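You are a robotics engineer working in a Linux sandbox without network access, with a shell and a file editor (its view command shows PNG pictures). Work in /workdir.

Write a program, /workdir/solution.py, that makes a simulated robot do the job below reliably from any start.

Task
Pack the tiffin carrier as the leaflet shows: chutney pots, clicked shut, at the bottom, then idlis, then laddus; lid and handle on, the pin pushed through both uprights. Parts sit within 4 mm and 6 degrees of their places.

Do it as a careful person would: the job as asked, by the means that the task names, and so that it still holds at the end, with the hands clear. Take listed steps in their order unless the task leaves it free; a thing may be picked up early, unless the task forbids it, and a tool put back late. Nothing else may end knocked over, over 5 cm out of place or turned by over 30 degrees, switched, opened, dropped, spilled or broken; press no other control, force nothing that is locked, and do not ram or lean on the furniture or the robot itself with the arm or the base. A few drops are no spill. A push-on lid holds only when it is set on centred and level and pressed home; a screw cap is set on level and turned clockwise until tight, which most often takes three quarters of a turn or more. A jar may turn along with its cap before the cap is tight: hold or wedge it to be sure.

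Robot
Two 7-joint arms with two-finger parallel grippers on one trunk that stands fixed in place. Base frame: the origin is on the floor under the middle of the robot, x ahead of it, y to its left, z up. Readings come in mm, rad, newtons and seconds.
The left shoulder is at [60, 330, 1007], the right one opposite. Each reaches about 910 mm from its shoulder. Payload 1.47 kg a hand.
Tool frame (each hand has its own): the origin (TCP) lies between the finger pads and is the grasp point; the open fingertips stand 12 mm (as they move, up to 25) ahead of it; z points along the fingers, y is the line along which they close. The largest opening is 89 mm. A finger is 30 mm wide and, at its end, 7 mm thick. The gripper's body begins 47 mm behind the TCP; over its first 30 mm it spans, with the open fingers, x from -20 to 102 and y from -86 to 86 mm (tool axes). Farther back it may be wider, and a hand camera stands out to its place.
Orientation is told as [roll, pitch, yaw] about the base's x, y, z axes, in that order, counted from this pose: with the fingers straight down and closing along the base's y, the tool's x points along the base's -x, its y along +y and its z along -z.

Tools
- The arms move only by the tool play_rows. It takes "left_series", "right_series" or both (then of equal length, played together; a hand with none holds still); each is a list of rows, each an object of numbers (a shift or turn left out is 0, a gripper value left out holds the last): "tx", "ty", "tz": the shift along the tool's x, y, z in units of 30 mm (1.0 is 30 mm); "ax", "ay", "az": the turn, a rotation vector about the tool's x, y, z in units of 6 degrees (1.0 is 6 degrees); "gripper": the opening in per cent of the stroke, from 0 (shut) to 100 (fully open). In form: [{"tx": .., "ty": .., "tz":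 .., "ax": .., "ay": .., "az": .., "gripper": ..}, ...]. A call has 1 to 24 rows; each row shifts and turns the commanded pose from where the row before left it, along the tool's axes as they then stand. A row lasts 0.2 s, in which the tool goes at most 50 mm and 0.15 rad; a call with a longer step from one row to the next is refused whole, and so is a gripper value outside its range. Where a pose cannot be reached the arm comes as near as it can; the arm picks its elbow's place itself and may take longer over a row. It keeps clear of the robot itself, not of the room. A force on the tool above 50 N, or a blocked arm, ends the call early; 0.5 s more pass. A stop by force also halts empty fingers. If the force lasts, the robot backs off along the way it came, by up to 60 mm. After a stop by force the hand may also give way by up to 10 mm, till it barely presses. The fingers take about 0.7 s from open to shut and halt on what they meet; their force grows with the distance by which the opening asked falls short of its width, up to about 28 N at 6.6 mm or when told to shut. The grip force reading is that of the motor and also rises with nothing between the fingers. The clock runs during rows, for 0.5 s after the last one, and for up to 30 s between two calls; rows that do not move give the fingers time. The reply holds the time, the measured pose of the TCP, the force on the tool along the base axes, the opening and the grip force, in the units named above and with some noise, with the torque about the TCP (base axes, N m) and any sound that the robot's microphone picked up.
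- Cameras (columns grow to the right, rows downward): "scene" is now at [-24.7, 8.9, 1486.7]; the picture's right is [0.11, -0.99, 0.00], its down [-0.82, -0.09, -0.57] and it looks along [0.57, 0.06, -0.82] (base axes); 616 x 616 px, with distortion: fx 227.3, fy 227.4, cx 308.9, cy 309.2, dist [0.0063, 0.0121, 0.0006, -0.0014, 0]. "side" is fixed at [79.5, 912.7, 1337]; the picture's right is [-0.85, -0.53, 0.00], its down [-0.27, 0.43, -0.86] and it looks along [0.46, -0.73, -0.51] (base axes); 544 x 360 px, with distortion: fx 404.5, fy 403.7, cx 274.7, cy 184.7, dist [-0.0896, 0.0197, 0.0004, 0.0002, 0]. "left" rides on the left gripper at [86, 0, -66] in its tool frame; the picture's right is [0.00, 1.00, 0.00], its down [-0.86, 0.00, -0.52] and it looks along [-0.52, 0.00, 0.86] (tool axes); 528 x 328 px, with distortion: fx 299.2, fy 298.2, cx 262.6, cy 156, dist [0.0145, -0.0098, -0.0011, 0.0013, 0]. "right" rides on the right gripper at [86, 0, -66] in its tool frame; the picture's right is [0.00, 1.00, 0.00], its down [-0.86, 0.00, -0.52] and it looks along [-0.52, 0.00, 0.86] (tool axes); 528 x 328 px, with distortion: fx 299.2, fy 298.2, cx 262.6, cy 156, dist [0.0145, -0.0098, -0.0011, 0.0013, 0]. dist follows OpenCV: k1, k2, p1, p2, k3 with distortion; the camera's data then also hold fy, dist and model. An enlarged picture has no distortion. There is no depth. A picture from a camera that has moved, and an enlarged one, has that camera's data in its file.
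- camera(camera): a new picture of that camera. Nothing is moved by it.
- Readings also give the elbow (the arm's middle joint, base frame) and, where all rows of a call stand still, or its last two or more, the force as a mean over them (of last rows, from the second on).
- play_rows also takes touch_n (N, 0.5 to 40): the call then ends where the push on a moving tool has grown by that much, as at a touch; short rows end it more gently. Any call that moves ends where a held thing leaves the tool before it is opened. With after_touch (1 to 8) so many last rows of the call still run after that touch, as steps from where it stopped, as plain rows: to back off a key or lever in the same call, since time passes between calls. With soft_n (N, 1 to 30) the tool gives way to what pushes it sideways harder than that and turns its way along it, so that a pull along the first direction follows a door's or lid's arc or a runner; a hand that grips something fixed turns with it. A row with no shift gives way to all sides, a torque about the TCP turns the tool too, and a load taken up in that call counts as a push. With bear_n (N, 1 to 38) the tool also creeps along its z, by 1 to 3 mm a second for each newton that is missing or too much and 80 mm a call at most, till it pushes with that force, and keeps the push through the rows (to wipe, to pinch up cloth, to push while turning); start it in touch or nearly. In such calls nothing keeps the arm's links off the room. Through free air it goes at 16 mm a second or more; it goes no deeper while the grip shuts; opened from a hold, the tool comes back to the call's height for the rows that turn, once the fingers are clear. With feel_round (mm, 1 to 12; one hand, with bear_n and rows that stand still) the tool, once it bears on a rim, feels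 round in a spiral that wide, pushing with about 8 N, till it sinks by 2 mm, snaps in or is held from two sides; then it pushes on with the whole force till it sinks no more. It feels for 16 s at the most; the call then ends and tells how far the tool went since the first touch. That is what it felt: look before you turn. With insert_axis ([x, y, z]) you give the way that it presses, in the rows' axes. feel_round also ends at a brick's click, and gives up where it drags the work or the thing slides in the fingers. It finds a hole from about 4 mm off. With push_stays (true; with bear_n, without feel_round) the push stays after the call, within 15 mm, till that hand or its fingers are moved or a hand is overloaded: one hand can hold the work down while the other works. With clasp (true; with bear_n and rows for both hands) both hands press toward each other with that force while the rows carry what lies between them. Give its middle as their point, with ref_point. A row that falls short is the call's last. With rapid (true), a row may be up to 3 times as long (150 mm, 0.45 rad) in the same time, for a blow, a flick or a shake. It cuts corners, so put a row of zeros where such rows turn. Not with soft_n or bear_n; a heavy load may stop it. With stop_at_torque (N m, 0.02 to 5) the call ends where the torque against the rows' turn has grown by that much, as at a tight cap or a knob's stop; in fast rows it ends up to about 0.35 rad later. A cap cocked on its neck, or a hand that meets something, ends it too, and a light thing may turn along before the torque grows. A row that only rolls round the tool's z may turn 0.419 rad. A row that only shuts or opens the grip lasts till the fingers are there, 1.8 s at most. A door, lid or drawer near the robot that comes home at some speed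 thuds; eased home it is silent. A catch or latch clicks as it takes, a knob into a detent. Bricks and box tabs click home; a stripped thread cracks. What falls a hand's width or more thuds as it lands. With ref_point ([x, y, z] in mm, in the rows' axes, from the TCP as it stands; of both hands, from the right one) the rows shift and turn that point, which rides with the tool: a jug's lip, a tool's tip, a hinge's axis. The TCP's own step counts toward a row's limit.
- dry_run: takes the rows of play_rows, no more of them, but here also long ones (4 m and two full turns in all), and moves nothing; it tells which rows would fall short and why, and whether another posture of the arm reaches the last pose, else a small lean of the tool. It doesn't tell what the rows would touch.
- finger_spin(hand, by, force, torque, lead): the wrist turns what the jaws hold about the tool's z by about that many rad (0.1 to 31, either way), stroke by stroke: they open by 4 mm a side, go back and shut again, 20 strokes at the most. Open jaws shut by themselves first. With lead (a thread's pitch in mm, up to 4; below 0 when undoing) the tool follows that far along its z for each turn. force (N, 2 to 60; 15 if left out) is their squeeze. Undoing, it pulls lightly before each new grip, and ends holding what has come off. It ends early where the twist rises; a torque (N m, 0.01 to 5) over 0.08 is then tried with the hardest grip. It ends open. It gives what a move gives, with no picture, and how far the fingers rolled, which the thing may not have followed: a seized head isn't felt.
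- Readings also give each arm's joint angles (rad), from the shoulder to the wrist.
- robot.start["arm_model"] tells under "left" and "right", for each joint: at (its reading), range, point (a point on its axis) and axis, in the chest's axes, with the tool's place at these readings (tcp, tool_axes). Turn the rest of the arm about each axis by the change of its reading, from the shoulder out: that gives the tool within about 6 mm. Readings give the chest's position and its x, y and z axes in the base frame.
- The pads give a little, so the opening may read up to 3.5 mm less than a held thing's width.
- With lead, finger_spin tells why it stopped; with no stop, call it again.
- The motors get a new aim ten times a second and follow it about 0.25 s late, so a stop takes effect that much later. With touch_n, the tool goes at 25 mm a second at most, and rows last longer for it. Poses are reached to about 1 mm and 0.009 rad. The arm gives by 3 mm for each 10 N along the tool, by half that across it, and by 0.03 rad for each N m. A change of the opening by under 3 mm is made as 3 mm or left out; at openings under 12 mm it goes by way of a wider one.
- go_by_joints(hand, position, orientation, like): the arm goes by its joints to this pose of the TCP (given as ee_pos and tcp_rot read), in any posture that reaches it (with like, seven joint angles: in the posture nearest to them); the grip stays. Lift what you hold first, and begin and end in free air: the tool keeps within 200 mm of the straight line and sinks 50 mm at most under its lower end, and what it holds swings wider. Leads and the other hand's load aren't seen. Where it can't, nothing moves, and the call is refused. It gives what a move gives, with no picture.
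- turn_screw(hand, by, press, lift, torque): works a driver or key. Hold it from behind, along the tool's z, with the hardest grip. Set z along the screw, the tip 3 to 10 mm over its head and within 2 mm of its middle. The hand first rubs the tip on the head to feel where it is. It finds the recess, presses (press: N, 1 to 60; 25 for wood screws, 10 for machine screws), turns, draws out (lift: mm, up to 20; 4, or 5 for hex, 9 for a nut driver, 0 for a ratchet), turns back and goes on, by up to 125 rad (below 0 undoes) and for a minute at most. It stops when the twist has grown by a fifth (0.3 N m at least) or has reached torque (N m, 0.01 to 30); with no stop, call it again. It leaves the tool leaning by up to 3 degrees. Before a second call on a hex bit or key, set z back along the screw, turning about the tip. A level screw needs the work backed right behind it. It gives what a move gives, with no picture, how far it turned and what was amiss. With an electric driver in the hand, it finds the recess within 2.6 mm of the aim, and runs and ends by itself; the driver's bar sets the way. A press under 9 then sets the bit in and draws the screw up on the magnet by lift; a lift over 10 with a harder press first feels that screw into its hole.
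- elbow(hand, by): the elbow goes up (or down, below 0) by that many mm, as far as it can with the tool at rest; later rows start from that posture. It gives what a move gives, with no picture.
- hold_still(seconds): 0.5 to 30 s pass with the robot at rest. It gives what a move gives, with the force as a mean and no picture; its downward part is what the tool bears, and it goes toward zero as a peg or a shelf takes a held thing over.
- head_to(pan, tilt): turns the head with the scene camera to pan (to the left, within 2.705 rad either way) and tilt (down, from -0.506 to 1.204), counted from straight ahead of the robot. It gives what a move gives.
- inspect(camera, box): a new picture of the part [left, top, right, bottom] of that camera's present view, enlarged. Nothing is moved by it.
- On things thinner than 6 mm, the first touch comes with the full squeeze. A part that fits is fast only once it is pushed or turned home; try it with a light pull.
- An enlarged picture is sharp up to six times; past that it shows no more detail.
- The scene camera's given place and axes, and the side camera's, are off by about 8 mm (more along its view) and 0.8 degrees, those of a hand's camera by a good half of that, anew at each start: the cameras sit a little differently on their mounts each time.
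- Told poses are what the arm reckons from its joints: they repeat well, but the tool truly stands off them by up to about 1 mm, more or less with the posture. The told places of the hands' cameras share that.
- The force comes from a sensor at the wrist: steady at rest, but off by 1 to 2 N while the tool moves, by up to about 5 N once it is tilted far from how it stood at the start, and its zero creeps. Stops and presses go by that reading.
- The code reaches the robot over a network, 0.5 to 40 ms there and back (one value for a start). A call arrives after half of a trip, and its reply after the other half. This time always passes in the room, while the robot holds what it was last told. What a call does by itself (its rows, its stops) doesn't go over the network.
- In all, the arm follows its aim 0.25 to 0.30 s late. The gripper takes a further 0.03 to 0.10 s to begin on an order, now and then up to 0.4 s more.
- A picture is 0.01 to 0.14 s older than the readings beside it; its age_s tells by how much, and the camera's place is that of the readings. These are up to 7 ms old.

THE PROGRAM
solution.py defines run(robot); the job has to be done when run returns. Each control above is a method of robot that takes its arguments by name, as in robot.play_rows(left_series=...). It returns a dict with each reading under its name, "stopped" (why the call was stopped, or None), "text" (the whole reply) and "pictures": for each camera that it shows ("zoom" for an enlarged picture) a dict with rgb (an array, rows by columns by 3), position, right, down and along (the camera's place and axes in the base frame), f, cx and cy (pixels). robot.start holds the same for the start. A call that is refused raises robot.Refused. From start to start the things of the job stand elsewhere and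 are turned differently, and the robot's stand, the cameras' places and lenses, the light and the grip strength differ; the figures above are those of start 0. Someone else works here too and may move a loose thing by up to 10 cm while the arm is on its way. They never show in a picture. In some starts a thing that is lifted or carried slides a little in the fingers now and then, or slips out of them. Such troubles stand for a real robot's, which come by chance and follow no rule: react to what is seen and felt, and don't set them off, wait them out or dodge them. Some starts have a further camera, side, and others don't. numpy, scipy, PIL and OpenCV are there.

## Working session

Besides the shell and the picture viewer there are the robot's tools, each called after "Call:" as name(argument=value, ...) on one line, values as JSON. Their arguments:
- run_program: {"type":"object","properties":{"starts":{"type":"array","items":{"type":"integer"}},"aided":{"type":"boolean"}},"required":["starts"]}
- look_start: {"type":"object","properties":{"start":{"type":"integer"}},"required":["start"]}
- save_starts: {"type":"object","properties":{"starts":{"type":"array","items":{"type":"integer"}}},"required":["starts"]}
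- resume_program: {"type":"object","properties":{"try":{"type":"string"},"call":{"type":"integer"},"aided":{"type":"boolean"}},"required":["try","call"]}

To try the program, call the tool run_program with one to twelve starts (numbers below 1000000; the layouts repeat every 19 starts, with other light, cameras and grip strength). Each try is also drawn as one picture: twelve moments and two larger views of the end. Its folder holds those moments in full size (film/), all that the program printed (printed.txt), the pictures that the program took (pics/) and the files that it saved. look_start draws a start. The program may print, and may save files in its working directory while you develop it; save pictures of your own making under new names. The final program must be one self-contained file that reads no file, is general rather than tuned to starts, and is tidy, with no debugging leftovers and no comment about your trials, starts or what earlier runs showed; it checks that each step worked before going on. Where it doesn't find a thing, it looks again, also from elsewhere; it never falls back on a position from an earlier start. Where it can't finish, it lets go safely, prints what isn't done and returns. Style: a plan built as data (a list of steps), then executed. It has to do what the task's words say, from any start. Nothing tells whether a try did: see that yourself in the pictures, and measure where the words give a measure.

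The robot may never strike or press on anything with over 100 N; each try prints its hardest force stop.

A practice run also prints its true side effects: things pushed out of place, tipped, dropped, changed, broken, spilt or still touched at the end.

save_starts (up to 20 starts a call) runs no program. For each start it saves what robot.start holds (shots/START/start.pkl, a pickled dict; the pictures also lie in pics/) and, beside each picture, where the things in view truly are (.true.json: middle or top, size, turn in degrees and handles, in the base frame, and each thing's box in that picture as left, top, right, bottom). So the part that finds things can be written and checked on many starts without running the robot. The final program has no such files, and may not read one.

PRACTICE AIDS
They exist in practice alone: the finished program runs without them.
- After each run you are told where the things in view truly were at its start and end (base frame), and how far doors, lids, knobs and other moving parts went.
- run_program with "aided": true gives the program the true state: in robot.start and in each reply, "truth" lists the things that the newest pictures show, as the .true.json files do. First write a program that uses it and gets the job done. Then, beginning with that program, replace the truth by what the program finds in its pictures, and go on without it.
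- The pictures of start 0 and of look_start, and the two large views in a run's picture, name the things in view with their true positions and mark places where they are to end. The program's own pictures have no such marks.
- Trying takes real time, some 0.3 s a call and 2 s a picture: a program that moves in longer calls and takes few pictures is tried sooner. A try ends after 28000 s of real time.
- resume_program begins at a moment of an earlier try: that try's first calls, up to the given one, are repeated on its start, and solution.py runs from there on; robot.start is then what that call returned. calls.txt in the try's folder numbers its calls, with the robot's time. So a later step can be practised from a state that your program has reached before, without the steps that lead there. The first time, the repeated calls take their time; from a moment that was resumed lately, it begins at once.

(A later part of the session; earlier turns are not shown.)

```bash
cd /workdir; sed -n 1,330p src/g_job.py
```

```text
# ---------------------------------------------------------------- the job

ATTEMPTS = 7
CROSS = np.array([[0, 0, 0], [1, 0, 0], [-1, 0, 0], [0, 1, 0], [0, -1, 0]])
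NUDGES = {"cap": 1.2 * CROSS, "tin": 1.6 * CROSS, "lid": 1.6 * CROSS, "handle": 1.4 * CROSS}    # tries round the aim
PIN_STANDOFF = 12.0                            # of its tip from the first upright, while it is lined up
CARRIER_TOP = block([-85, -60, 130], [180, 60, 190], 60)


@dataclass
class Load:
    """A thing in a hand."""
    arm: Arm
    thing: Thing
    inside: Pose                               # the thing in the tool frame

    @property
    def points(self):
        return self.inside(np.vstack(SOLIDS[self.thing.kind])[::5])


class Job:
    """The robot at its table. The public methods are the actions of the plan."""

    def __init__(self, robot):
        readings = dict(robot.start)
        self.arms = [Arm(robot, readings, side) for side in ("left", "right")]
        self.eyes, self.world, self.load = Eyes(robot), None, None
        self.tries = collections.Counter()     # how often each step has been begun
        self.placed = {}                       # for each step, the thing that was let go at its place
        self.done = set()

    # ---- moving about

    def _load_of(self, arm):
        return self.load.points if self.load and self.load.arm is arm else None

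    def _fly(self, arm, goal, opening=None):
        """Goes up, across over everything, and down to a pose."""
        world = self.world
        here, there = (arm.within_reach(max(pose, cruising(world, pose, self._load_of(arm)), key=lambda p: p.p[2]))
                       for pose in (arm.aim, goal))
        arm.roam(here)
        aside = off_wall(world, arm, there)
        arm.roam(off_wall(world, arm, here), aside, opening=opening)
        arm.tuck(-80.0 if aside is there else -15.0)
        arm.roam(there, goal)

    def _park(self, arm):
        home = np.array([380.0, np.sign(arm.shoulder[1]) * 340.0, 1200.0])
        if np.linalg.norm(arm.pose.p - home) < 30.0:
            return
        if self.world is None and abs(arm.aim.p[1]) > 450.0:
            arm.swing_up(home[2] + 60.0)       # the hand may hang over the wall beside the table, or behind it
        goal = tool_pose(home, 120.0 if arm.twist(arm.pose) < 0 else 240.0)
        if self.world:
            self._fly(arm, goal)
        else:
            arm.go(goal)
            arm.tuck()

    def _travel(self, arm, goal, opening=None):
        """Goes to a pose, with the other arm out of the way."""
        for other in self.arms:
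            if other is not arm:
                self._park(other)
        if apart(arm.aim.p, goal.p) < 12.0 and arm.aim.angle_to(goal) < 8.0:
            arm.go(goal, opening=opening)
        else:
            self._fly(arm, goal, opening)

    def _hover(self, arm, tool, higher=0.0, opening=None):
        """Goes to the height of passage over a tool pose."""
        self._travel(arm, arm.within_reach(cruising(self.world, tool, self._load_of(arm)).raised(higher)), opening)

    def clear_hands(self, _step=None):
        for arm in self.arms[::-1]:
            self._park(arm)

    # ---- looking

    def look_at_table(self, step):
        """Calibrates the cameras and finds the things."""
        self.world = None
        self.eyes.mounting.clear()
        self.clear_hands()
        tiles = [self.eyes.by_head(strip) for strip in TABLE_STRIPS]
        self.eyes.learn_tint("scene", tiles)
        front = table_top(tiles, TABLE_HEIGHT)[:, 0].min()
        middle = np.array([np.clip(front + 170.0, 430.0, 530.0) + 25.0 * ((self.tries[step] - 1) % 3), 60.0, TABLE_HEIGHT])
        views, heights = [], []
        for arm in self.arms:
            seen, height = self.eyes.calibrate(arm, middle + [0, np.sign(arm.shoulder[1]) * 235.0, 0])
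            views, heights = views + seen[::2], heights + [height]
            self._park(arm)
        middle[2] = np.mean(heights)
        self.eyes.mounting["scene"] = calibrate_head(tiles, views, middle)
        self.world = World(table_top(tiles, middle[2]))
        self.world.take_in(tiles)
        self._look_around(*SIGNS)
        if not self.world.packed("frame"):
            raise Trouble("the frame was not found")

    def _look_around(self, *kinds):
        """Looks for missing things with the hand cameras, all over the table."""
        world = self.world
        front, right = world.top[:, :2].min(0)
        for x, y in ((330, 120), (330, 450), (130, 450), (130, 120), (130, -100), (130, right + 220), (330, right + 220), (330, -100)):
            if any(world.missing[kind] for kind in kinds):
                for arm, pose in vantages(world, [self.arms[int(y < 0)]], [front + x, y, world.z], 380.0, leans=(20, 0))[:1]:
                    self._travel(arm, pose, STROKE)
                    world.take_in([self.eyes.by_hand(arm)])

    def _survey(self):
        """Finds the carrier and all loose things anew, from the head."""
        self.clear_hands()
        world, tiles = self.world, [self.eyes.by_head(strip) for strip in TABLE_STRIPS]
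        frame = world.packed("frame")
        world.things = world.loose("leaflet") + (world.packed() if world.packed("tin") else [])
        if world.packed() and not world.measure_carrier(tiles, 9.0):
            world.measure_carrier(tiles, 110.0, 45.0)
        world.take_in(tiles)
        if not world.packed():
            world.things += frame
        self._face_frame()

    def _face_frame(self):
        """The frame looks the same from both ends; its x is taken to point to the side of the pin's knob."""
        frame = self.world.frame
        if not self.world.packed("pot") and abs(wrap(frame.pose.yaw - CARRIER_YAW)) > 90.0:
            frame.pose = frame.pose * standing([0, 0, 0], 180.0)

    def _picture(self, arm, clouds, margin):
        """A hand camera's picture of these solids, with the hand's load left out."""
        view = self.eyes.by_hand(arm, surround(clouds, margin))
        if self._load_of(arm) is not None:
            view.hide([(view.tool * self.load.inside)(cloud) for cloud in SOLIDS[self.load.thing.kind]], 1.5)
        return view

    def _look_at_carrier(self, arm, reach=7.0, turn=4.0):
        """Measures the carrier from where the hand is. Returns the picture."""
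        world = self.world
        clouds = [world.tier.pose(circle(TIN_OUTER, TIN_HEIGHT if world.tier.kind == "tin" else 4.0, 1.0))]
        if arm.pose.p[2] > world.skyline:
            clouds.append(world.frame.pose(block([-64, -8, 170], [64, 8, 180])))
        view = self._picture(arm, clouds, reach)
        if not world.measure_carrier([view], reach, turn):
            raise Trouble("the carrier is not where it was")
        return view

    def _overlook(self, step):
        """Measures the carrier from above, from another side at each try of the step. Returns the picture."""
        choice = vantages(self.world, self.arms, self.world.frame.pose.p + 120.0 * UP, 260.0)
        arm, pose = choice[2 * (self.tries[step] - 1) % max(len(choice), 1)]
        self._travel(arm, pose, STROKE)
        return self._look_at_carrier(arm)

    def _find(self, arm, thing, reach=8.0, turn=6.0):
        """Measures a thing from where the hand is. Returns whether it was there."""
        return self.world.find(self._picture(arm, thing.solids, reach + 6.0), thing, reach, turn)

    def _measure_load(self):
        """Checks that the load is still held, and looks how a hard one sits in the fingers. Returns whether it slid."""
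        load = self.load
        kind, grip = load.thing.kind, GRIPS[load.thing.kind]
        if not self._holding():
            raise Trouble(f"the {kind} slipped from the fingers")
        if kind in FOOD:
            return False
        view = self.eyes.by_hand(load.arm, surround([load.arm.pose(load.points)], 6.0))
        pivot = standing(view.tool([0, 0, tip_ahead(grip.width) - grip.tips]), tool_angles(view.tool)[0])
        pose, sureness = in_fingers(view, kind, view.tool * load.inside, pivot)
        if sureness < 0.22:
            raise Trouble(f"the {kind} is not in the fingers as it should be")
        before, load.inside = load.inside, view.tool.inverse() * pose
        return load.inside.p[2] - before.p[2] > 2.0 or load.inside.angle_to(before) > 3.0

    # ---- taking and giving

    def _close(self, arm, kind):
        """Shuts the fingers on a thing: fully on a hard one, and on food till they just hold it."""
        width = GRIPS[kind].width
        if kind not in FOOD:
            arm.grip(0.0, wait=1)
            if abs(arm.width - width) > (2.0 if kind == "frame" else 3.5):
                raise Trouble(f"the fingers did not close on the {kind}")
            return
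        asked = width - 2.0
        for _ in range(8):
            arm.grip(asked, wait=3)
            squeeze = self._steady_squeeze(arm)
            if squeeze > 1.1:
                return
            asked -= 1.0 if squeeze < 0.4 else 0.6
            arm.grip(asked + 9.0)              # the fingers make no step as small as that
        raise Trouble(f"the fingers did not find the {kind}")

    @staticmethod
    def _steady_squeeze(arm):
        before = arm.squeeze
        for _ in range(4):
            arm.rest()
            if abs(arm.squeeze - before) < 0.6:
                break
            before = arm.squeeze
        return arm.squeeze

    def _holding(self):
        arm, kind = self.load.arm, self.load.thing.kind
        return arm.squeeze > 0.5 and arm.width > GRIPS[kind].width - (9.0 if kind in FOOD else 4.0)

    def _pick(self, move):
        arm, thing = move.arm, move.thing
        self._travel(arm, (thing.pose * move.grasp).raised(LIFT), move.opening)
        if not self._find(arm, thing):
            raise Trouble(f"the {thing.kind} is not where it was")
        goal = thing.pose * move.grasp
        if arm.feel(goal, via=[goal.raised(LIFT - 8.0)]) > 2.5:
            raise Trouble(f"the fingers met something on their way to the {thing.kind}")
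        self._close(arm, thing.kind)
        inside = arm.pose.inverse() * thing.pose
        inside.p[1] = move.grasp.inverse().p[1]                  # the fingers have centred it
        self.load = Load(arm, thing, inside)
        arm.go(arm.aim.raised(LIFT), speed=120.0)
        if not self._holding():
            raise Trouble(f"the {thing.kind} slipped from the fingers")

    def _let_go(self, height):
        """Lets go of the load, which rests at that height, and lifts the hand off."""
        load, self.load = self.load, None
        pose = load.arm.pose * load.inside
        self.world.note(load.thing, standing([*pose.p[:2], height], pose.yaw))
        load.arm.grip(load.arm.width + GRIPS[load.thing.kind].release, wait=1)
        load.arm.go(load.arm.within_reach(load.arm.aim.raised(LIFT)), speed=120.0)

    def _set_down(self, place):
        """Sets the load down at a place where it can stand."""
        arm, soft = self.load.arm, self.load.thing.kind in FOOD
        goal = place * self.load.inside.inverse()
        self._travel(arm, goal.raised(LIFT))
        arm.feel(goal, 2.5 if soft else 4.0, beyond=0.0 if soft else 3.0)
        self._let_go(place.p[2])

    def empty_hands(self):
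        """Lifts the hands out of where they are, and puts back what they hold."""
        for arm in self.arms:
            arm.aim = arm.pose
            if self.world and self.world.packed() and arm.aim.p[2] < self.world.skyline + 20.0:
                if self._load_of(arm) is None and arm.squeeze > 0.5:
                    arm.grip(arm.width + 6.0, wait=1)
                arm.follow(arm.route(arm.within_reach(arm.aim.raised(30.0)), speed=80.0))
        if self.load and self._holding():
            self._set_down(self.load.thing.pose)
        self.load = None

    def recover(self):
        """Gets ready for another try."""
        self.empty_hands()
        if self.world and self.world.packed():
            self._survey()

    # ---- standing the carrier

    def stand_carrier(self, _step):
        """Carries the frame, with what is in it, to where both hands can work on it."""
        world, goal = self.world, carrier_spot(self.world, self.arms)
        if apart(goal.p, world.frame.pose.p) > 1.0 or abs(wrap(goal.yaw - world.frame.pose.yaw, 180)) > 8.0:
            for looked in (False, True):
                plan = plan_carry(world, self.arms, goal)
                if plan is None:
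                    raise Trouble("no hand can carry the frame")
                arm, hold, way = plan
                self._hover(arm, way[0] * hold, 0.0 if looked else 30.0, GRIPS["frame"].room)
                self._look_at_carrier(arm)
            start = world.frame.pose * hold
            if arm.feel(start, via=[start.raised(36.0)]) > 2.5:
                raise Trouble("the fingers met something on their way to the upright")
            self._close(arm, "frame")
            try:
                arm.drive(arm.route(start.raised(6.0), speed=20.0) + [(pose * hold).raised(6.0) for pose in way[1:]])
            finally:
                arm.feel(arm.aim.raised(start.p[2] - arm.aim.p[2] - 1.0), beyond=6.0)
                arm.grip(GRIPS["frame"].room, wait=1)
                moved = arm.pose * hold.inverse()
                world.move_carrier(world.frame, standing([*moved.p[:2], world.z], moved.yaw))
            self._hover(arm, arm.aim, 30.0)
            self._look_at_carrier(arm, 9.0, 8.0)
        self._face_frame()

    # ---- packing

    def _choose(self, step, arms):
        """The easiest way for one of these arms to do a step; a thing that is out of reach is fetched first."""
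        world, seat = self.world, self.world.seat(step)
        if step not in self.placed and not world.loose(step.kind):
            self._look_around(step.kind)
        things = [self.placed[step]] if step in self.placed else world.loose(step.kind)
        if not things:
            raise Trouble(f"no {step.kind} was found")
        things.sort(key=lambda thing: apart(thing.pose.p, seat.p))
        for thing in things:
            if move := plan_move(world, arms, thing, seat):
                return move
        for place in free_spots(world, self.arms, things[0])[:12:3] if step not in self.placed else ():
            fetch = plan_move(world, self.arms, things[0], place)
            if fetch and plan_move(world, arms, Thing(step.kind, place * fetch.spin), seat):
                self._pick(fetch)
                self._set_down(place * fetch.spin)
                if move := plan_move(world, arms, things[0], seat):
                    return move
        if not world.packed("lid"):
            self.stand_carrier(step)
        raise Trouble(f"no hand can bring the {step.kind} to its place")

    def _aim(self, step, move):
        """The tool's pose that puts the load in its place."""
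        seat = self.world.seat(step)
        if step.kind == "cap" and not (pot := self.world.pot_at(seat)).shut:
            seat = Pose([*self.world.room_for_cap(pot), seat.p[2]], seat.R)
        return seat * move.spin * self.load.inside.inverse()

    def _sight(self, step, move):
        """Measures the load and its place from where the hand is."""
        arm, world = move.arm, self.world
        if self._measure_load() and step.kind in SMALL and self.tries[step] < 4:
            raise Trouble(f"the {step.kind} slid in the fingers")
        self._look_at_carrier(arm)
        if step.kind == "cap" and arm.pose.p[2] < world.skyline and not (pot := world.pot_at(world.seat(step))).shut:
            self._find(arm, pot, 3.0, 0.0)
        if clearance(self._aim(step, move), hand_boxes(round(arm.width)), np.vstack(world.frame.solids)) < -1.0:
```

```bash
cd /workdir; sed -n '331,$p' src/g_job.py
```

```text
            raise Trouble(f"the {step.kind} has turned in the fingers too far for the hand to pass the uprights")

    def _lower(self, step, move):
        """Lowers the load into its place, trying a little aside where it rests too high. Returns whether it is down."""
        arm, seat, via = move.arm, self._aim(step, move), []
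        if step.kind in SMALL:
            inward, clear = self.world.inward(step.kind, self.world.seat(step)), SOLIDS[step.kind][0][:, 2].max() + 3.0
            arm.settle(seat.raised(LIFT - 5.0).shifted(inward))
            via = [seat.raised(clear + 4.0).shifted(inward), seat.raised(clear)]
        if step.kind in FOOD:                  # it may hang a little lower in the light grip
            return arm.feel(seat.raised(0.5), 2.5, via=via) < 6.5
        for nudge in NUDGES.get(step.kind, CROSS[:1]):
            goal = seat.shifted(turned(tool_angles(seat)[0]) @ nudge)
            if not via:
                arm.settle(goal.raised(arm.aim.p[2] - goal.p[2]))
            short, via = arm.feel(goal, beyond=6.0, via=via), []
            if short < 3.0 or (step.kind in SMALL and short > 9.0):
                return short < 3.0
            arm.go(arm.aim.raised(6.0), speed=60.0)
        return False

    def _snap_shut(self, arm, cap):
        """Presses a cap that lies on its pot home with the shut fingers. Returns whether it clicked."""
        yaw, lean, _ = tool_angles(arm.aim)
        tool = tool_pose(cap.pose([0, 0, CAP_HEIGHT]), yaw, lean) * Pose([np.clip(2.0 * lean, -10, 10), 0, -tip_ahead(0.0)])
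        self._travel(arm, tool.raised(LIFT), 0.0)
        snapped = -5.0 < arm.feel(tool, beyond=6.0) < 3.5 and arm.press(28.0)
        arm.go(arm.aim.raised(LIFT), speed=120.0)
        return snapped

    def _release(self, step):
        """Lets go of the load at the step's place."""
        self.placed[step], self.load.thing.packed = self.load.thing, True
        self._let_go(self.world.seat(step).p[2])

    def _bring(self, step):
        """Takes a thing to the step's place; a cap is clicked shut there."""
        world, move = self.world, self._choose(step, self.arms)
        arm = move.arm
        if step.kind not in SMALL:
            self._hover(arm, world.seat(step) * move.spin * move.grasp, 25.0, 60.0)
            self._look_at_carrier(arm)
        self._pick(move)
        for _ in range(2):
            self._hover(arm, self._aim(step, move))
            self._sight(step, move)
            if step.kind in SMALL:
                self._travel(arm, self._aim(step, move).raised(LIFT))
                self._sight(step, move)
            if self._lower(step, move):
                break
        else:
            raise Trouble(f"the {step.kind} does not go down into its place")
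        if step.kind == "cap":
            pot = world.pot_at(world.seat(step))
            pot.shut = pot.shut or arm.press(20.0)
            self._release(step)
            pot.shut = pot.shut or self._snap_shut(arm, move.thing)
        else:
            self._release(step)

    def _near_seat(self, step):
        """Whether a step's thing is near enough to its place; later tries may use up more of the 4 mm."""
        off = apart(self.placed[step].pose.p, self.world.seat(step).p)
        return off < min(2.75 + 0.25 * self.tries[step], 3.9)

    def _in_place(self, step):
        """Looks whether the step's thing sits in its place. Its neighbours' steps are undone where they do not."""
        world, thing, view = self.world, self.placed[step], self._overlook(step)
        if step.kind not in SMALL:
            return (thing is world.tier or world.find(view, thing, 3.0, 2.0)) and self._near_seat(step)
        for other, neighbour in self.placed.items():
            if other is not step and neighbour in world.contents and world.find(view, neighbour) and not self._near_seat(other):
                self.done.discard(other)
        if not (world.find(view, thing) or world.find(view, thing, reach=None)):
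            world.things.remove(self.placed.pop(step))
            return False
        return self._near_seat(step) and (step.kind != "cap" or world.pot_at(world.seat(step)).shut)

    def pack(self, step):
        """Sees to it that a thing sits in its place in the carrier."""
        world = self.world
        if step.kind in SMALL and step not in self.placed and self.tries[step] > 1 and world.missing[step.kind]:
            self.placed[step] = Thing(step.kind, world.seat(step), packed=True)        # it may have fallen into the tin
            world.things.append(self.placed[step])
        if step in self.placed and self._in_place(step):
            return
        if step.kind in SMALL or step not in self.placed:
            self._bring(step)
            if self._in_place(step):
                return
        raise Trouble(f"the {step.kind} is not seen to sit in its place")

    # ---- the pin

    def _watch(self, closely):
        """Pictures of the carrier's top from the head and, if closely, from the left hand; it is measured in them."""
        world, (watcher, holder), views = self.world, self.arms, []
        hand = [holder.pose(block(*corners, 8.0)) for corners in hand_boxes(round(holder.width))]
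        top = world.frame.pose(CARRIER_TOP)
        if closely:
            choice = vantages(world, [watcher], world.frame.pose([30, 0, HOLE_HEIGHT]), 300.0, range(180, 281, 20), (0, 15, 30))
            choice = [pose for _, pose in choice if clearance(pose, hand_boxes(STROKE), np.vstack(hand)) > 15.0]
            if not choice:
                raise Trouble("the left hand finds no place to watch the pin from")
            self._fly(watcher, choice[0], STROKE)
            views.append(self.eyes.by_hand(watcher, top))
        self._park(watcher)
        views = [view.without(hand) for view in (self.eyes.by_head(top), *views)]
        if not world.measure_carrier(views):
            raise Trouble("the carrier is not where it was")
        return views

    def _measure_pin(self):
        """Measures how the pin sits in the fingers. Returns the frame's pose as the same pictures show it."""
        world, load, views = self.world, self.load, self._watch(closely=True)
        outline = functools.partial(upright_outline, above=HOLE_HEIGHT - 5.5)
        frame, support, _ = fit(views, outline, world.frame.pose, (2, 2, 2, 0, 0, 2))
        grasp, pin = load.arm.pose.p, load.arm.pose * load.inside
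        pins = [Pose(grasp, pin.R @ turned(pitch=pitch) @ pin.R.T) * pin.shifted(-grasp) for pitch in np.arange(-12, 12.1, 0.75)]
        pin = search(views[0], shaft_outline, pins, square(9.0, 1.5, [UP]))
        pin, pin_support, _ = fit(views, shaft_outline, pin, (3, 3, 3, 0, 3, 3))
        if min(support, pin_support) < 0.3:
            raise Trouble("the pin and the holes are not seen clearly")
        load.inside = load.arm.pose.inverse() * pin
        return frame

    def _thread(self, arm, start, goal):
        """Pushes the pin gently to its goal, or draws it back if it meets something. Returns whether it is through."""
        length, along, free = np.linalg.norm(goal.p - start.p), unit(goal.p - start.p), arm.rest()
        holes = PIN_STANDOFF + np.array([0.0, 2 * UPRIGHT])
        depths = [depth for depth in np.arange(0, length, 1.5) if depth % 4.5 == 0 or np.abs(depth - holes).min() < 7.0]
        way = [start.shifted(depth * along) for depth in [*depths, length]]
        with contextlib.suppress(*FAULTS):
            for _ in range(6):
                if not arm.follow([pose for pose in way if (pose.p - arm.pose.p) @ along > 0.5], touch_n=2.5):
                    self._watch(closely=False)
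                    return True
                if (free - arm.rest()) @ along > 2.0:
                    break
        arm.go(start, speed=60.0)
        return False

    def _insert(self, step):
        """Takes the pin with the right hand and pushes it through, under the eye of the left."""
        world, arm = self.world, self.arms[1]
        move = self._choose(step, [arm])
        self._hover(arm, world.seat(step) * move.spin * move.grasp, 25.0, 60.0)
        self._look_at_carrier(arm)
        self._pick(move)
        drawn = Pose([step.spot.p[0] - PIN_TIP - UPRIGHT - PIN_STANDOFF, 0, 0])
        self._travel(arm, world.seat(step) * drawn * self.load.inside.inverse())
        for _ in range(5):
            seat = self._measure_pin() * step.spot
            start, goal = (pose * self.load.inside.inverse() for pose in (seat * drawn, seat))
            lined_up = np.linalg.norm(start.p - arm.pose.p) < 5.0 and start.angle_to(arm.pose) < 2.0
            arm.settle(start)
            if lined_up and self._thread(arm, start, goal):
                return self._release(step)
        raise Trouble("the pin does not go through the uprights")

    def lock(self, step):
        """Sees to it that the pin is through both uprights."""
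        if step not in self.placed:
            self._insert(step)
        self._park(self.arms[1])
        bar = solids_of(self.world.packed("handle"))[1:2]
        views = [view.without(bar) for view in self._watch(closely=self.tries[step] > 1)]
        seat, pin = self.world.seat(step), self.placed[step]
        pose = search(views[0], pin_outline, [seat], square(20.0, 1.5, [seat.R[:, 0]]))
        pin.pose, support, _ = fit(views, pin_outline, pose, (5, 1, 1, 0, 0, 1))
        if support < 0.3 or not self._near_seat(step) or pin.pose.angle_to(seat) > 3.0:
            raise Trouble("the pin is not seen to sit in its place")


# ---------------------------------------------------------------- the plan

@dataclass(frozen=True, eq=False)
class Step:
    name: str
    action: object
    kind: str = None
    spot: Pose = None                          # the thing's place in the frame


def tin(level):
    return Step(f"put tin {level + 1} in the frame", Job.pack, "tin", Pose([0, 0, FRAME_FLOOR + level * TIN_PITCH]))


def three(verb, kind, level, radius, over_floor=0.0):
    height = FRAME_FLOOR + level * TIN_PITCH + TIN_FLOOR + over_floor
    return [Step(f"{verb} {kind} {number}", Job.pack, kind, standing(radius * heading(azimuth) + height * UP, azimuth))
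            for number, azimuth in enumerate((90, 210, 330), 1)]


PLAN = [
    Step("look at the table", Job.look_at_table),
    Step("stand the frame within reach", Job.stand_carrier),
    tin(0),
    *three("pack", "pot", 0, 29.6),
    *three("click on", "cap", 0, 29.6, POT_HEIGHT - 5.0),
    Step("stand the carrier within reach of the tray", Job.stand_carrier),
    tin(1),
    *three("pack", "idli", 1, 29.3),
    tin(2),
    *three("pack", "laddu", 2, 24.0),
    Step("put the lid on", Job.pack, "lid", Pose([0, 0, 135.0])),
    Step("put the handle on", Job.pack, "handle", Pose([0, 0, 154.0])),
    Step("push the pin through", Job.lock, "pin", standing([82.2, 0, HOLE_HEIGHT], 180.0)),
    Step("clear the hands", Job.clear_hands),
]


def attempt(job, step, after_trouble):
    """Tries a step once. Returns whether it is done."""
    job.tries[step] += 1
    try:
        if after_trouble:
            job.recover()
        step.action(job, step)
    except FAULTS as fault:
        print(f"{step.name}: {fault}")
        return False
    job.done.add(step)
    return True


def carry_out(job, plan):
    """Works on the first step that is not done, till none is left or one has failed too often. Returns those left."""
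    well = True
    while (left := [step for step in plan if step not in job.done]) and job.tries[left[0]] < ATTEMPTS:
        well = attempt(job, left[0], after_trouble=not well)
    return left


def run(robot):
    job = Job(robot)
    left = carry_out(job, PLAN)
    if not left:
        print("The carrier is packed.")
        return
    for action in (job.empty_hands, job.clear_hands):
        with contextlib.suppress(*FAULTS):
            action()
    print("Not done:", "; ".join(step.name for step in left))
```

```bash
cd /workdir; cat src/b_shapes.py; cat /tmp/k3.py
```

```text
# ---------------------------------------------------------------- the parts

TIN_OUTER, TIN_INNER, TIN_HEIGHT, TIN_FLOOR, TIN_PITCH = 58.5, 55.7, 48.0, 4.0, 44.0
FRAME_DISC, FRAME_FLOOR, FRAME_HEIGHT = 60.0, 4.0, 180.0
UPRIGHT, UPRIGHT_THICKNESS, HOLE_HEIGHT = 62.0, 3.0, 162.5
POT_RADIUS, POT_HEIGHT, CAP_RADIUS, CAP_HEIGHT = 22.0, 30.0, 24.85, 9.0
LID_RADIUS, KNOB_RADIUS, LID_HEIGHT = 58.7, 24.0, 19.0
BAR_HEIGHT, BAR_RADIUS = 50.0, 9.2
PIN_KNOB, PIN_TIP = 12.0, 162.0                # along the pin from the middle of its knob
LADDU_RADIUS, LADDU_HEIGHT = 19.0, 35.0
TRAY, TRAY_FLOOR, WALL_HEIGHT = np.array([121.0, 76.0, 12.0]), 4.0, 420.0
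LEAFLET = np.array([150.0, 211.0, 260.0])      # how far it leans back, half its width, its height


def stroke(*corners, weight=1.0, spacing=1.5):
    """Outline samples along straight lines; each row is a point, a direction and a weight."""
    corners = np.array(corners, float)
    lines = np.diff(corners, axis=0)
    lengths = np.linalg.norm(lines, axis=1)
    counts = np.maximum(np.round(lengths / spacing), 1).astype(int)
    line = np.repeat(np.arange(len(lines)), counts)
    share = (np.arange(len(line)) - (np.cumsum(counts) - counts)[line] + 0.5) / counts[line]
    return np.column_stack([corners[line] + share[:, None] * lines[line], unit(lines)[line], weight * (lengths / counts)[line]])


def circle(radius, z, spacing=2.0):
    angles = np.linspace(0, 2 * np.pi, max(12, int(2 * np.pi * radius / spacing)), endpoint=False)
    return np.column_stack([radius * np.cos(angles), radius * np.sin(angles), np.full_like(angles, z)])


def ring(radius, z, weight=1.0):
    points = circle(radius, z)
    return np.column_stack([points, np.cross(UP, points) / radius, np.full(len(points), 2.0 * weight)])


def facing(samples, eye, sign=1):
    """The samples on that side of a round thing which faces the eye (or, with sign -1, faces away)."""
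    flat = samples[:, :2]
    return samples[sign * np.sum(flat * (eye[:2] - flat), 1) > 0]


def beside_drum(samples, eye, radius, top):
    """The samples that an upright drum about the origin does not hide."""
    points = samples[:, :3]
    way = (eye - points)[:, :2] * np.clip((top - points[:, 2:]) / np.maximum(eye[2] - points[:, 2:], 1e-3), 0, 1)
    along = np.clip(-np.sum(points[:, :2] * way, 1) / (np.sum(way ** 2, 1) + 1e-9), 0, 1)
    return samples[(np.linalg.norm(points[:, :2] + along[:, None] * way, axis=1) > radius) | (points[:, 2] > top)]


def through_mouth(samples, eye, radius, top):
    """The samples that are seen through the round mouth of a vessel."""
    points = samples[:, :3]
    crossing = points + (eye - points) * (top - points[:, 2:]) / (eye[2] - points[:, 2:])
    return samples[np.linalg.norm(crossing[:, :2], axis=1) < radius]


def contour(cloud, eye, weight=1.0):
    """The silhouette of a convex solid."""
    ahead = unit(cloud.mean(0) - eye)
    right = unit(np.cross(ahead, np.eye(3)[np.abs(ahead).argmin()]))
    rays = cloud - eye
    flat = 1e3 * np.column_stack([rays @ right, rays @ np.cross(ahead, right)]) / (rays @ ahead)[:, None]
    order = cv2.convexHull(flat.astype(np.float32), returnPoints=False).ravel()
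    return stroke(*cloud[np.append(order, order[0])], weight=weight)


def slab(corners, thickness, eye, weight=1.0):
    """The visible edges of a convex plate; thickness is the vector from one face to the other."""
    front, thickness = np.array(corners, float), np.array(thickness, float)
    edges = np.roll(front, -1, 0) - front
    outward = np.cross(edges, thickness)
    outward *= np.sign(np.sum(outward * (front - front.mean(0)), 1))[:, None]
    side_seen = np.sum(outward * (eye - front), 1) > 0
    rows = []
    for face, normal in ((front, -thickness), (front + thickness, thickness)):
        face_seen = normal @ (eye - face[0]) > 0
        rows += [stroke(a, a + edge, weight=weight) for a, edge, seen in zip(face, edges, side_seen) if seen or face_seen]
    return np.vstack(rows + [stroke(a, a + thickness, weight=weight)
                             for a, seen in zip(front, side_seen | np.roll(side_seen, 1)) if seen])


def drum(radius, bottom, top, spacing=4.0):
    """Points on the wall of an upright drum."""
    return np.vstack([circle(radius, z, spacing) for z in np.linspace(bottom, top, int((top - bottom) / spacing) + 2)])


def roller(radius, first, last, z=0.0):
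    """Points on the wall of a drum that lies along x."""
    return drum(radius, first, last, 2.5)[:, ::-1] + z * UP


def block(low, high, spacing=4.0):
    """Points that fill a box."""
    axes = [np.linspace(a, b, int(abs(b - a) / spacing) + 2) for a, b in zip(low, high)]
    return np.stack(np.meshgrid(*axes), -1).reshape(-1, 3)


def bun(radius, height, fullness):
    """Points on a round piece of food."""
    levels = [circle(1.0, np.sin(a), 0.17) * [np.cos(a) ** fullness, np.cos(a) ** fullness, 1]
              for a in np.linspace(-1.5, 1.5, 19)]
    return np.vstack(levels) * [radius, radius, height / 2] + height / 2 * UP


def lathe(*profile):
    """Points on a round thing whose profile runs through these radii and heights."""
    corners = np.array(profile, float)
    between = np.vstack([corners, (corners[1:] + corners[:-1]) / 2])
    return np.vstack([circle(radius, z, 3.0) for radius, z in between])


def rounded_rectangle(half_x, half_y, radius, z):
    angles = np.radians(np.arange(7.5, 360, 15))
    arcs = np.column_stack([np.cos(angles), np.sin(angles)])
    flat = np.sign(arcs) * [half_x - radius, half_y - radius] + radius * arcs
    return np.column_stack([flat, np.full(len(flat), z)])


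def rim_outline(eye):
    return np.vstack([ring(TIN_OUTER - 0.3, TIN_HEIGHT), facing(ring(TIN_INNER - 0.2, TIN_HEIGHT, 0.7), eye),
                      facing(ring(TIN_INNER - 0.2, TIN_HEIGHT - 0.9, 0.7), eye, -1)])


def lug_outline(eye):
    plates = [slab([[sx * 58.5, y, 24], [sx * 67, y, 24], [sx * 67, y, 40], [sx * 58.5, y, 40]], [0, 1.6, 0], eye)
              for sx in (-1, 1) for y in (-11.0, 9.4)]
    samples = beside_drum(np.vstack(plates), eye, TIN_OUTER, TIN_HEIGHT)
    return samples[(samples[:, 2] > 39.9) | (np.abs(samples[:, 0]) > 66.9)]


def tin_outline(eye):
    floor = through_mouth(np.vstack([ring(53.0, 3.6, 0.5), ring(TIN_INNER, 6.0, 0.5)]), eye, TIN_INNER, TIN_HEIGHT)
    return np.vstack([rim_outline(eye), floor, facing(ring(57.0, 6.2, 0.7), eye), lug_outline(eye)])


def upright_outline(eye, above=FRAME_FLOOR):
    """The frame's two uprights, from that height up."""
    profile = [(-8, above), (8, above), (8, 173), (3, FRAME_HEIGHT), (-3, FRAME_HEIGHT), (-8, 173)]
    samples = np.vstack([slab([[x - UPRIGHT_THICKNESS / 2, y, z] for y, z in profile], [UPRIGHT_THICKNESS, 0, 0], eye)
                         for x in (-UPRIGHT, UPRIGHT)])
    samples[:, 6] *= np.where(samples[:, 2] > 172.0, 2.0, 0.35)
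    return samples[samples[:, 2] > above + 0.1]


def disc_outline(_eye):
    return ring(FRAME_DISC, FRAME_FLOOR)


def frame_outline(eye):
    return np.vstack([disc_outline(eye), upright_outline(eye)])


def pot_outline(eye):
    wall = contour(SOLIDS["pot"][0], eye)
    wall[wall[:, 2] < POT_HEIGHT - 0.1, 6] *= 0.5
    chutney = through_mouth(ring(20.3, 24.7, 0.7), eye, POT_RADIUS - 1.0, POT_HEIGHT)
    return np.vstack([wall, facing(ring(POT_RADIUS - 1.0, POT_HEIGHT), eye), chutney])


def cap_outline(eye):
    return np.vstack([contour(SOLIDS["cap"][0], eye), facing(ring(CAP_RADIUS, CAP_HEIGHT - 1.0, 0.3), eye),
                      ring(20.0, CAP_HEIGHT, 0.4)])


def lid_outline(eye):
    edge = beside_drum(ring(LID_RADIUS, 6.0), eye, KNOB_RADIUS, LID_HEIGHT)
    return np.vstack([edge, ring(KNOB_RADIUS - 1.1, LID_HEIGHT), facing(ring(KNOB_RADIUS, 10.0, 0.5), eye)])


def plate_outline(_eye):
    """The top of the handle's plate with its two slots."""
    def oblong(x0, x1, y, weight):
        return stroke(*[[x, side * y, 3.0] for x, side in ((x0, -1), (x1, -1), (x1, 1), (x0, 1), (x0, -1))], weight=weight)

    return np.vstack([oblong(-69, 69, 15, 1.0), oblong(59.4, 64.6, 9, 1.5), oblong(-64.6, -59.4, 9, 1.5)])


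def handle_outline(eye):
    return np.vstack([plate_outline(eye), contour(SOLIDS["handle"][1], eye)])


def shaft_outline(eye):
    samples = contour(SOLIDS["pin"][1], eye)
    return samples[samples[:, 0] > PIN_KNOB + 4]


def pin_outline(eye):
    return np.vstack([contour(SOLIDS["pin"][0], eye, 2.0), shaft_outline(eye)])


def tray_outline(_eye):
    corners = rounded_rectangle(*TRAY[:2], 18.0, TRAY[2])
    return stroke(*corners, corners[0], spacing=3.0)


def leaflet_outline(_eye):
    back, side, top = LEAFLET
    return stroke([back / 3, -side, top / 3], [0, -side, 0], [0, side, 0], [back / 3, side, top / 3], spacing=4.0)


def silhouette(kind):
    return lambda eye: contour(SOLIDS[kind][0], eye)


SOLIDS = {
    "frame": [drum(FRAME_DISC, 0, FRAME_FLOOR)]
    + [block([x - 1.5, -8, 0], [x + 1.5, 8, FRAME_HEIGHT]) for x in (-UPRIGHT, UPRIGHT)],
    "tin": [np.vstack([drum(TIN_OUTER, 0, TIN_HEIGHT), *(circle(TIN_INNER, z, 1.3) for z in np.arange(8, TIN_HEIGHT + 1, 4))])]
    + [block([x, -11, 24], [x + 8, 11, 40]) for x in (-67, 59)],
    "pot": [np.vstack([drum(POT_RADIUS, 24, POT_HEIGHT, 2.0), drum(POT_RADIUS, 3.5, 20), circle(18.5, 0)])],
    "cap": [drum(CAP_RADIUS, 0, CAP_HEIGHT - 1.0, 2.0)],
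    "idli": [lathe((16.6, 0), (23.4, 6.5), (23.6, 14), (21.5, 17.7), (11.2, 22.9))],
    "laddu": [bun(LADDU_RADIUS, LADDU_HEIGHT, 0.76)],
    "lid": [np.vstack([drum(LID_RADIUS, 0, 6), circle(42, 9, 5)]), drum(KNOB_RADIUS, 10, LID_HEIGHT)],
    "handle": [block([-69, -15, 0], [69, 15, 3]), roller(BAR_RADIUS, -30, 30, BAR_HEIGHT)]
    + [block([x - 2, -12, 3], [x + 2, 12, BAR_HEIGHT]) for x in (-44, 44)],
    "pin": [roller(7.6, -PIN_KNOB, PIN_KNOB),
            np.vstack([roller(2.3, PIN_KNOB, PIN_TIP - 4), roller(0.6, PIN_TIP - 0.1, PIN_TIP)])],
    "tray": [tray_outline(None)[:, :3]],
    "wall": [block([-400, 0, 0], [400, 0, WALL_HEIGHT], 12.0)],
    "leaflet": [block([0, -1, 0], [1, 1, 0], 0.04) @ [LEAFLET * [1, 0, 1], LEAFLET * [0, 1, 0], [0, 0, 0]]],
}
OUTLINES = {
    "frame": frame_outline, "tin": tin_outline, "pot": pot_outline, "cap": cap_outline,
    "idli": silhouette("idli"), "laddu": silhouette("laddu"), "lid": lid_outline, "handle": handle_outline,
    "pin": pin_outline, "tray": tray_outline, "leaflet": leaflet_outline,
}
TWO_PARTS = {"tin": (rim_outline, lug_outline), "frame": (disc_outline, upright_outline)}
FOOD = ("idli", "laddu")
SMALL = ("pot", "cap", *FOOD)
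ROUND = (*SMALL, "lid")


def finger_boxes(opening):
    """The moving parts of the gripper in the tool frame, each as its lowest and highest corner."""
    half, tip = opening / 2, tip_ahead(opening)
    parts = [(15.5, half, half + 6.7, tip - 40, tip), (8, half, half + 14, tip - 40, tip - 7),
             (14, half - 4, half + 17, tip - 56, tip - 38), (10, half, half + 28, tip - 66, tip - 52),
             (6, half, half + 46, tip - 84, tip - 62)]
    return np.array([[[-x, min(side * y0, side * y1), z0], [x, max(side * y0, side * y1), z1]]
                     for x, y0, y1, z0, z1 in parts for side in (-1, 1)])


BODY_BOXES = np.array([                        # the rest of the hand: body, flange, camera, its stalk, cable box
    [[-24, -52, -70], [29.5, 52, -49]], [[-27, -50, -90], [31, 50, -70]], [[-32, -48, -115], [33.5, 48, -90]],
    [[-38, -46, -290], [38, 46, -115]], [[72, -15, -104], [110, 15, -65]], [[33, -12, -130], [85, 12, -88]],
    [[-59, -16, -120], [-33, 16, -83]]])


def finger_outline(opening):
    """The silhouette of the two fingertips, as their own camera sees it."""
    half, tip = opening / 2, tip_ahead(opening)

    def plate(half_x, radius, end, y0, y1):
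        flat = rounded_rectangle(half_x, 30.0, radius, 0.0)
        return np.vstack([np.column_stack([flat[:, 0], np.full(len(flat), y), flat[:, 1] + end - 30]) for y in (y0, y1)])

    def outline(eye):
        rows = []
        for side in (-1, 1):
            rubber = contour(plate(15.0, 3.0, tip - 1, side * half, side * (half + 1.5)), eye)
            metal = contour(plate(16.0, 4.0, tip, side * (half + 1.5), side * (half + 6.5)), eye)
            rows.append(rubber[(np.abs(rubber[:, 1]) < half + 0.1) & (rubber[:, 2] > tip - 25)])
            rows.append(metal[(np.abs(metal[:, 1]) > half + 1.6) & (metal[:, 2] > tip - 14)])
        return np.vstack(rows)

    return outline


exec(open('/workdir/dev/off.py').read())
np.set_printoptions(precision=2,suppress=True,linewidth=200)
def mk(run,side):
    K=pickle.load(open(f'/workdir/runs/{run}/kin.pkl','rb'))
    class R: start=K['start']
    a=Arm(R,dict(K['start']),side); m=K['start']['arm_model'][side]
    ch=Pose(K['start']['chest position'],np.array(K['start']['chest axes']).T)
    a.tool0=ch*Pose(m['tcp'],np.array(m['tool_axes']).T)
    return a,[c for c in K['calls'] if c['h']==side]
def fk(a,q):
    link,lines=Pose([0,0,0]),[]
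    for angle,(at,point,axis) in zip(q,a.joints):
        lines.append((link(point),link.R@axis)); turn=Rotation.from_rotvec(axis*(angle-at)).as_matrix(); link=link*Pose(point-turn@point,turn)
    P,A=np.moveaxis(lines,1,0); T=link*a.tool0
    return T,np.vstack([np.cross(A,T.p-P).T/1000,A.T]),P
def sim(a,q,rows,W=np.ones(7)):
    q=np.array(q,float); T=fk(a,q)[0]
    for r in rows:
        T=T*Pose(30*np.array([r.get(k,0) for k in('tx','ty','tz')]),Rotation.from_rotvec(6*np.array([r.get(k,0) for k in('ax','ay','az')]),degrees=True).as_matrix())
        for _ in range(3):
            N,J,P=fk(a,q); e=np.r_[(T.p-N.p)/1000,Rotation.from_matrix(T.R@N.R.T).as_rotvec()]
            q=q+W*(np.linalg.pinv(J*W)@e)
    return q
if __name__=='__main__':
  a,C=mk('040_start46','right')
  for b,c in zip(C[:14],C[1:15]):
    if c['rows']:
        q=sim(a,b['q'],c['rows']); print(c['n'],len(c['rows']),np.array(c['q']),q,'swivel was %.0f is %.0f sim %.0f'%tuple(a.swivel(x)[0] for x in (b['q'],c['q'],q)),fk(a,c['q'])[2][3].round(),c['elbow'])
  a,C=mk('040_start41','right')
  for b,c in zip(C[:44],C[1:45]):
    if c['rows'] and len(c['rows'])>4:
        q=sim(a,b['q'],c['rows']); print(c['n'],len(c['rows']),np.array(c['q']),q,'swivel was %.0f is %.0f sim %.0f'%tuple(a.swivel(x)[0] for x in (b['q'],c['q'],q)))
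```

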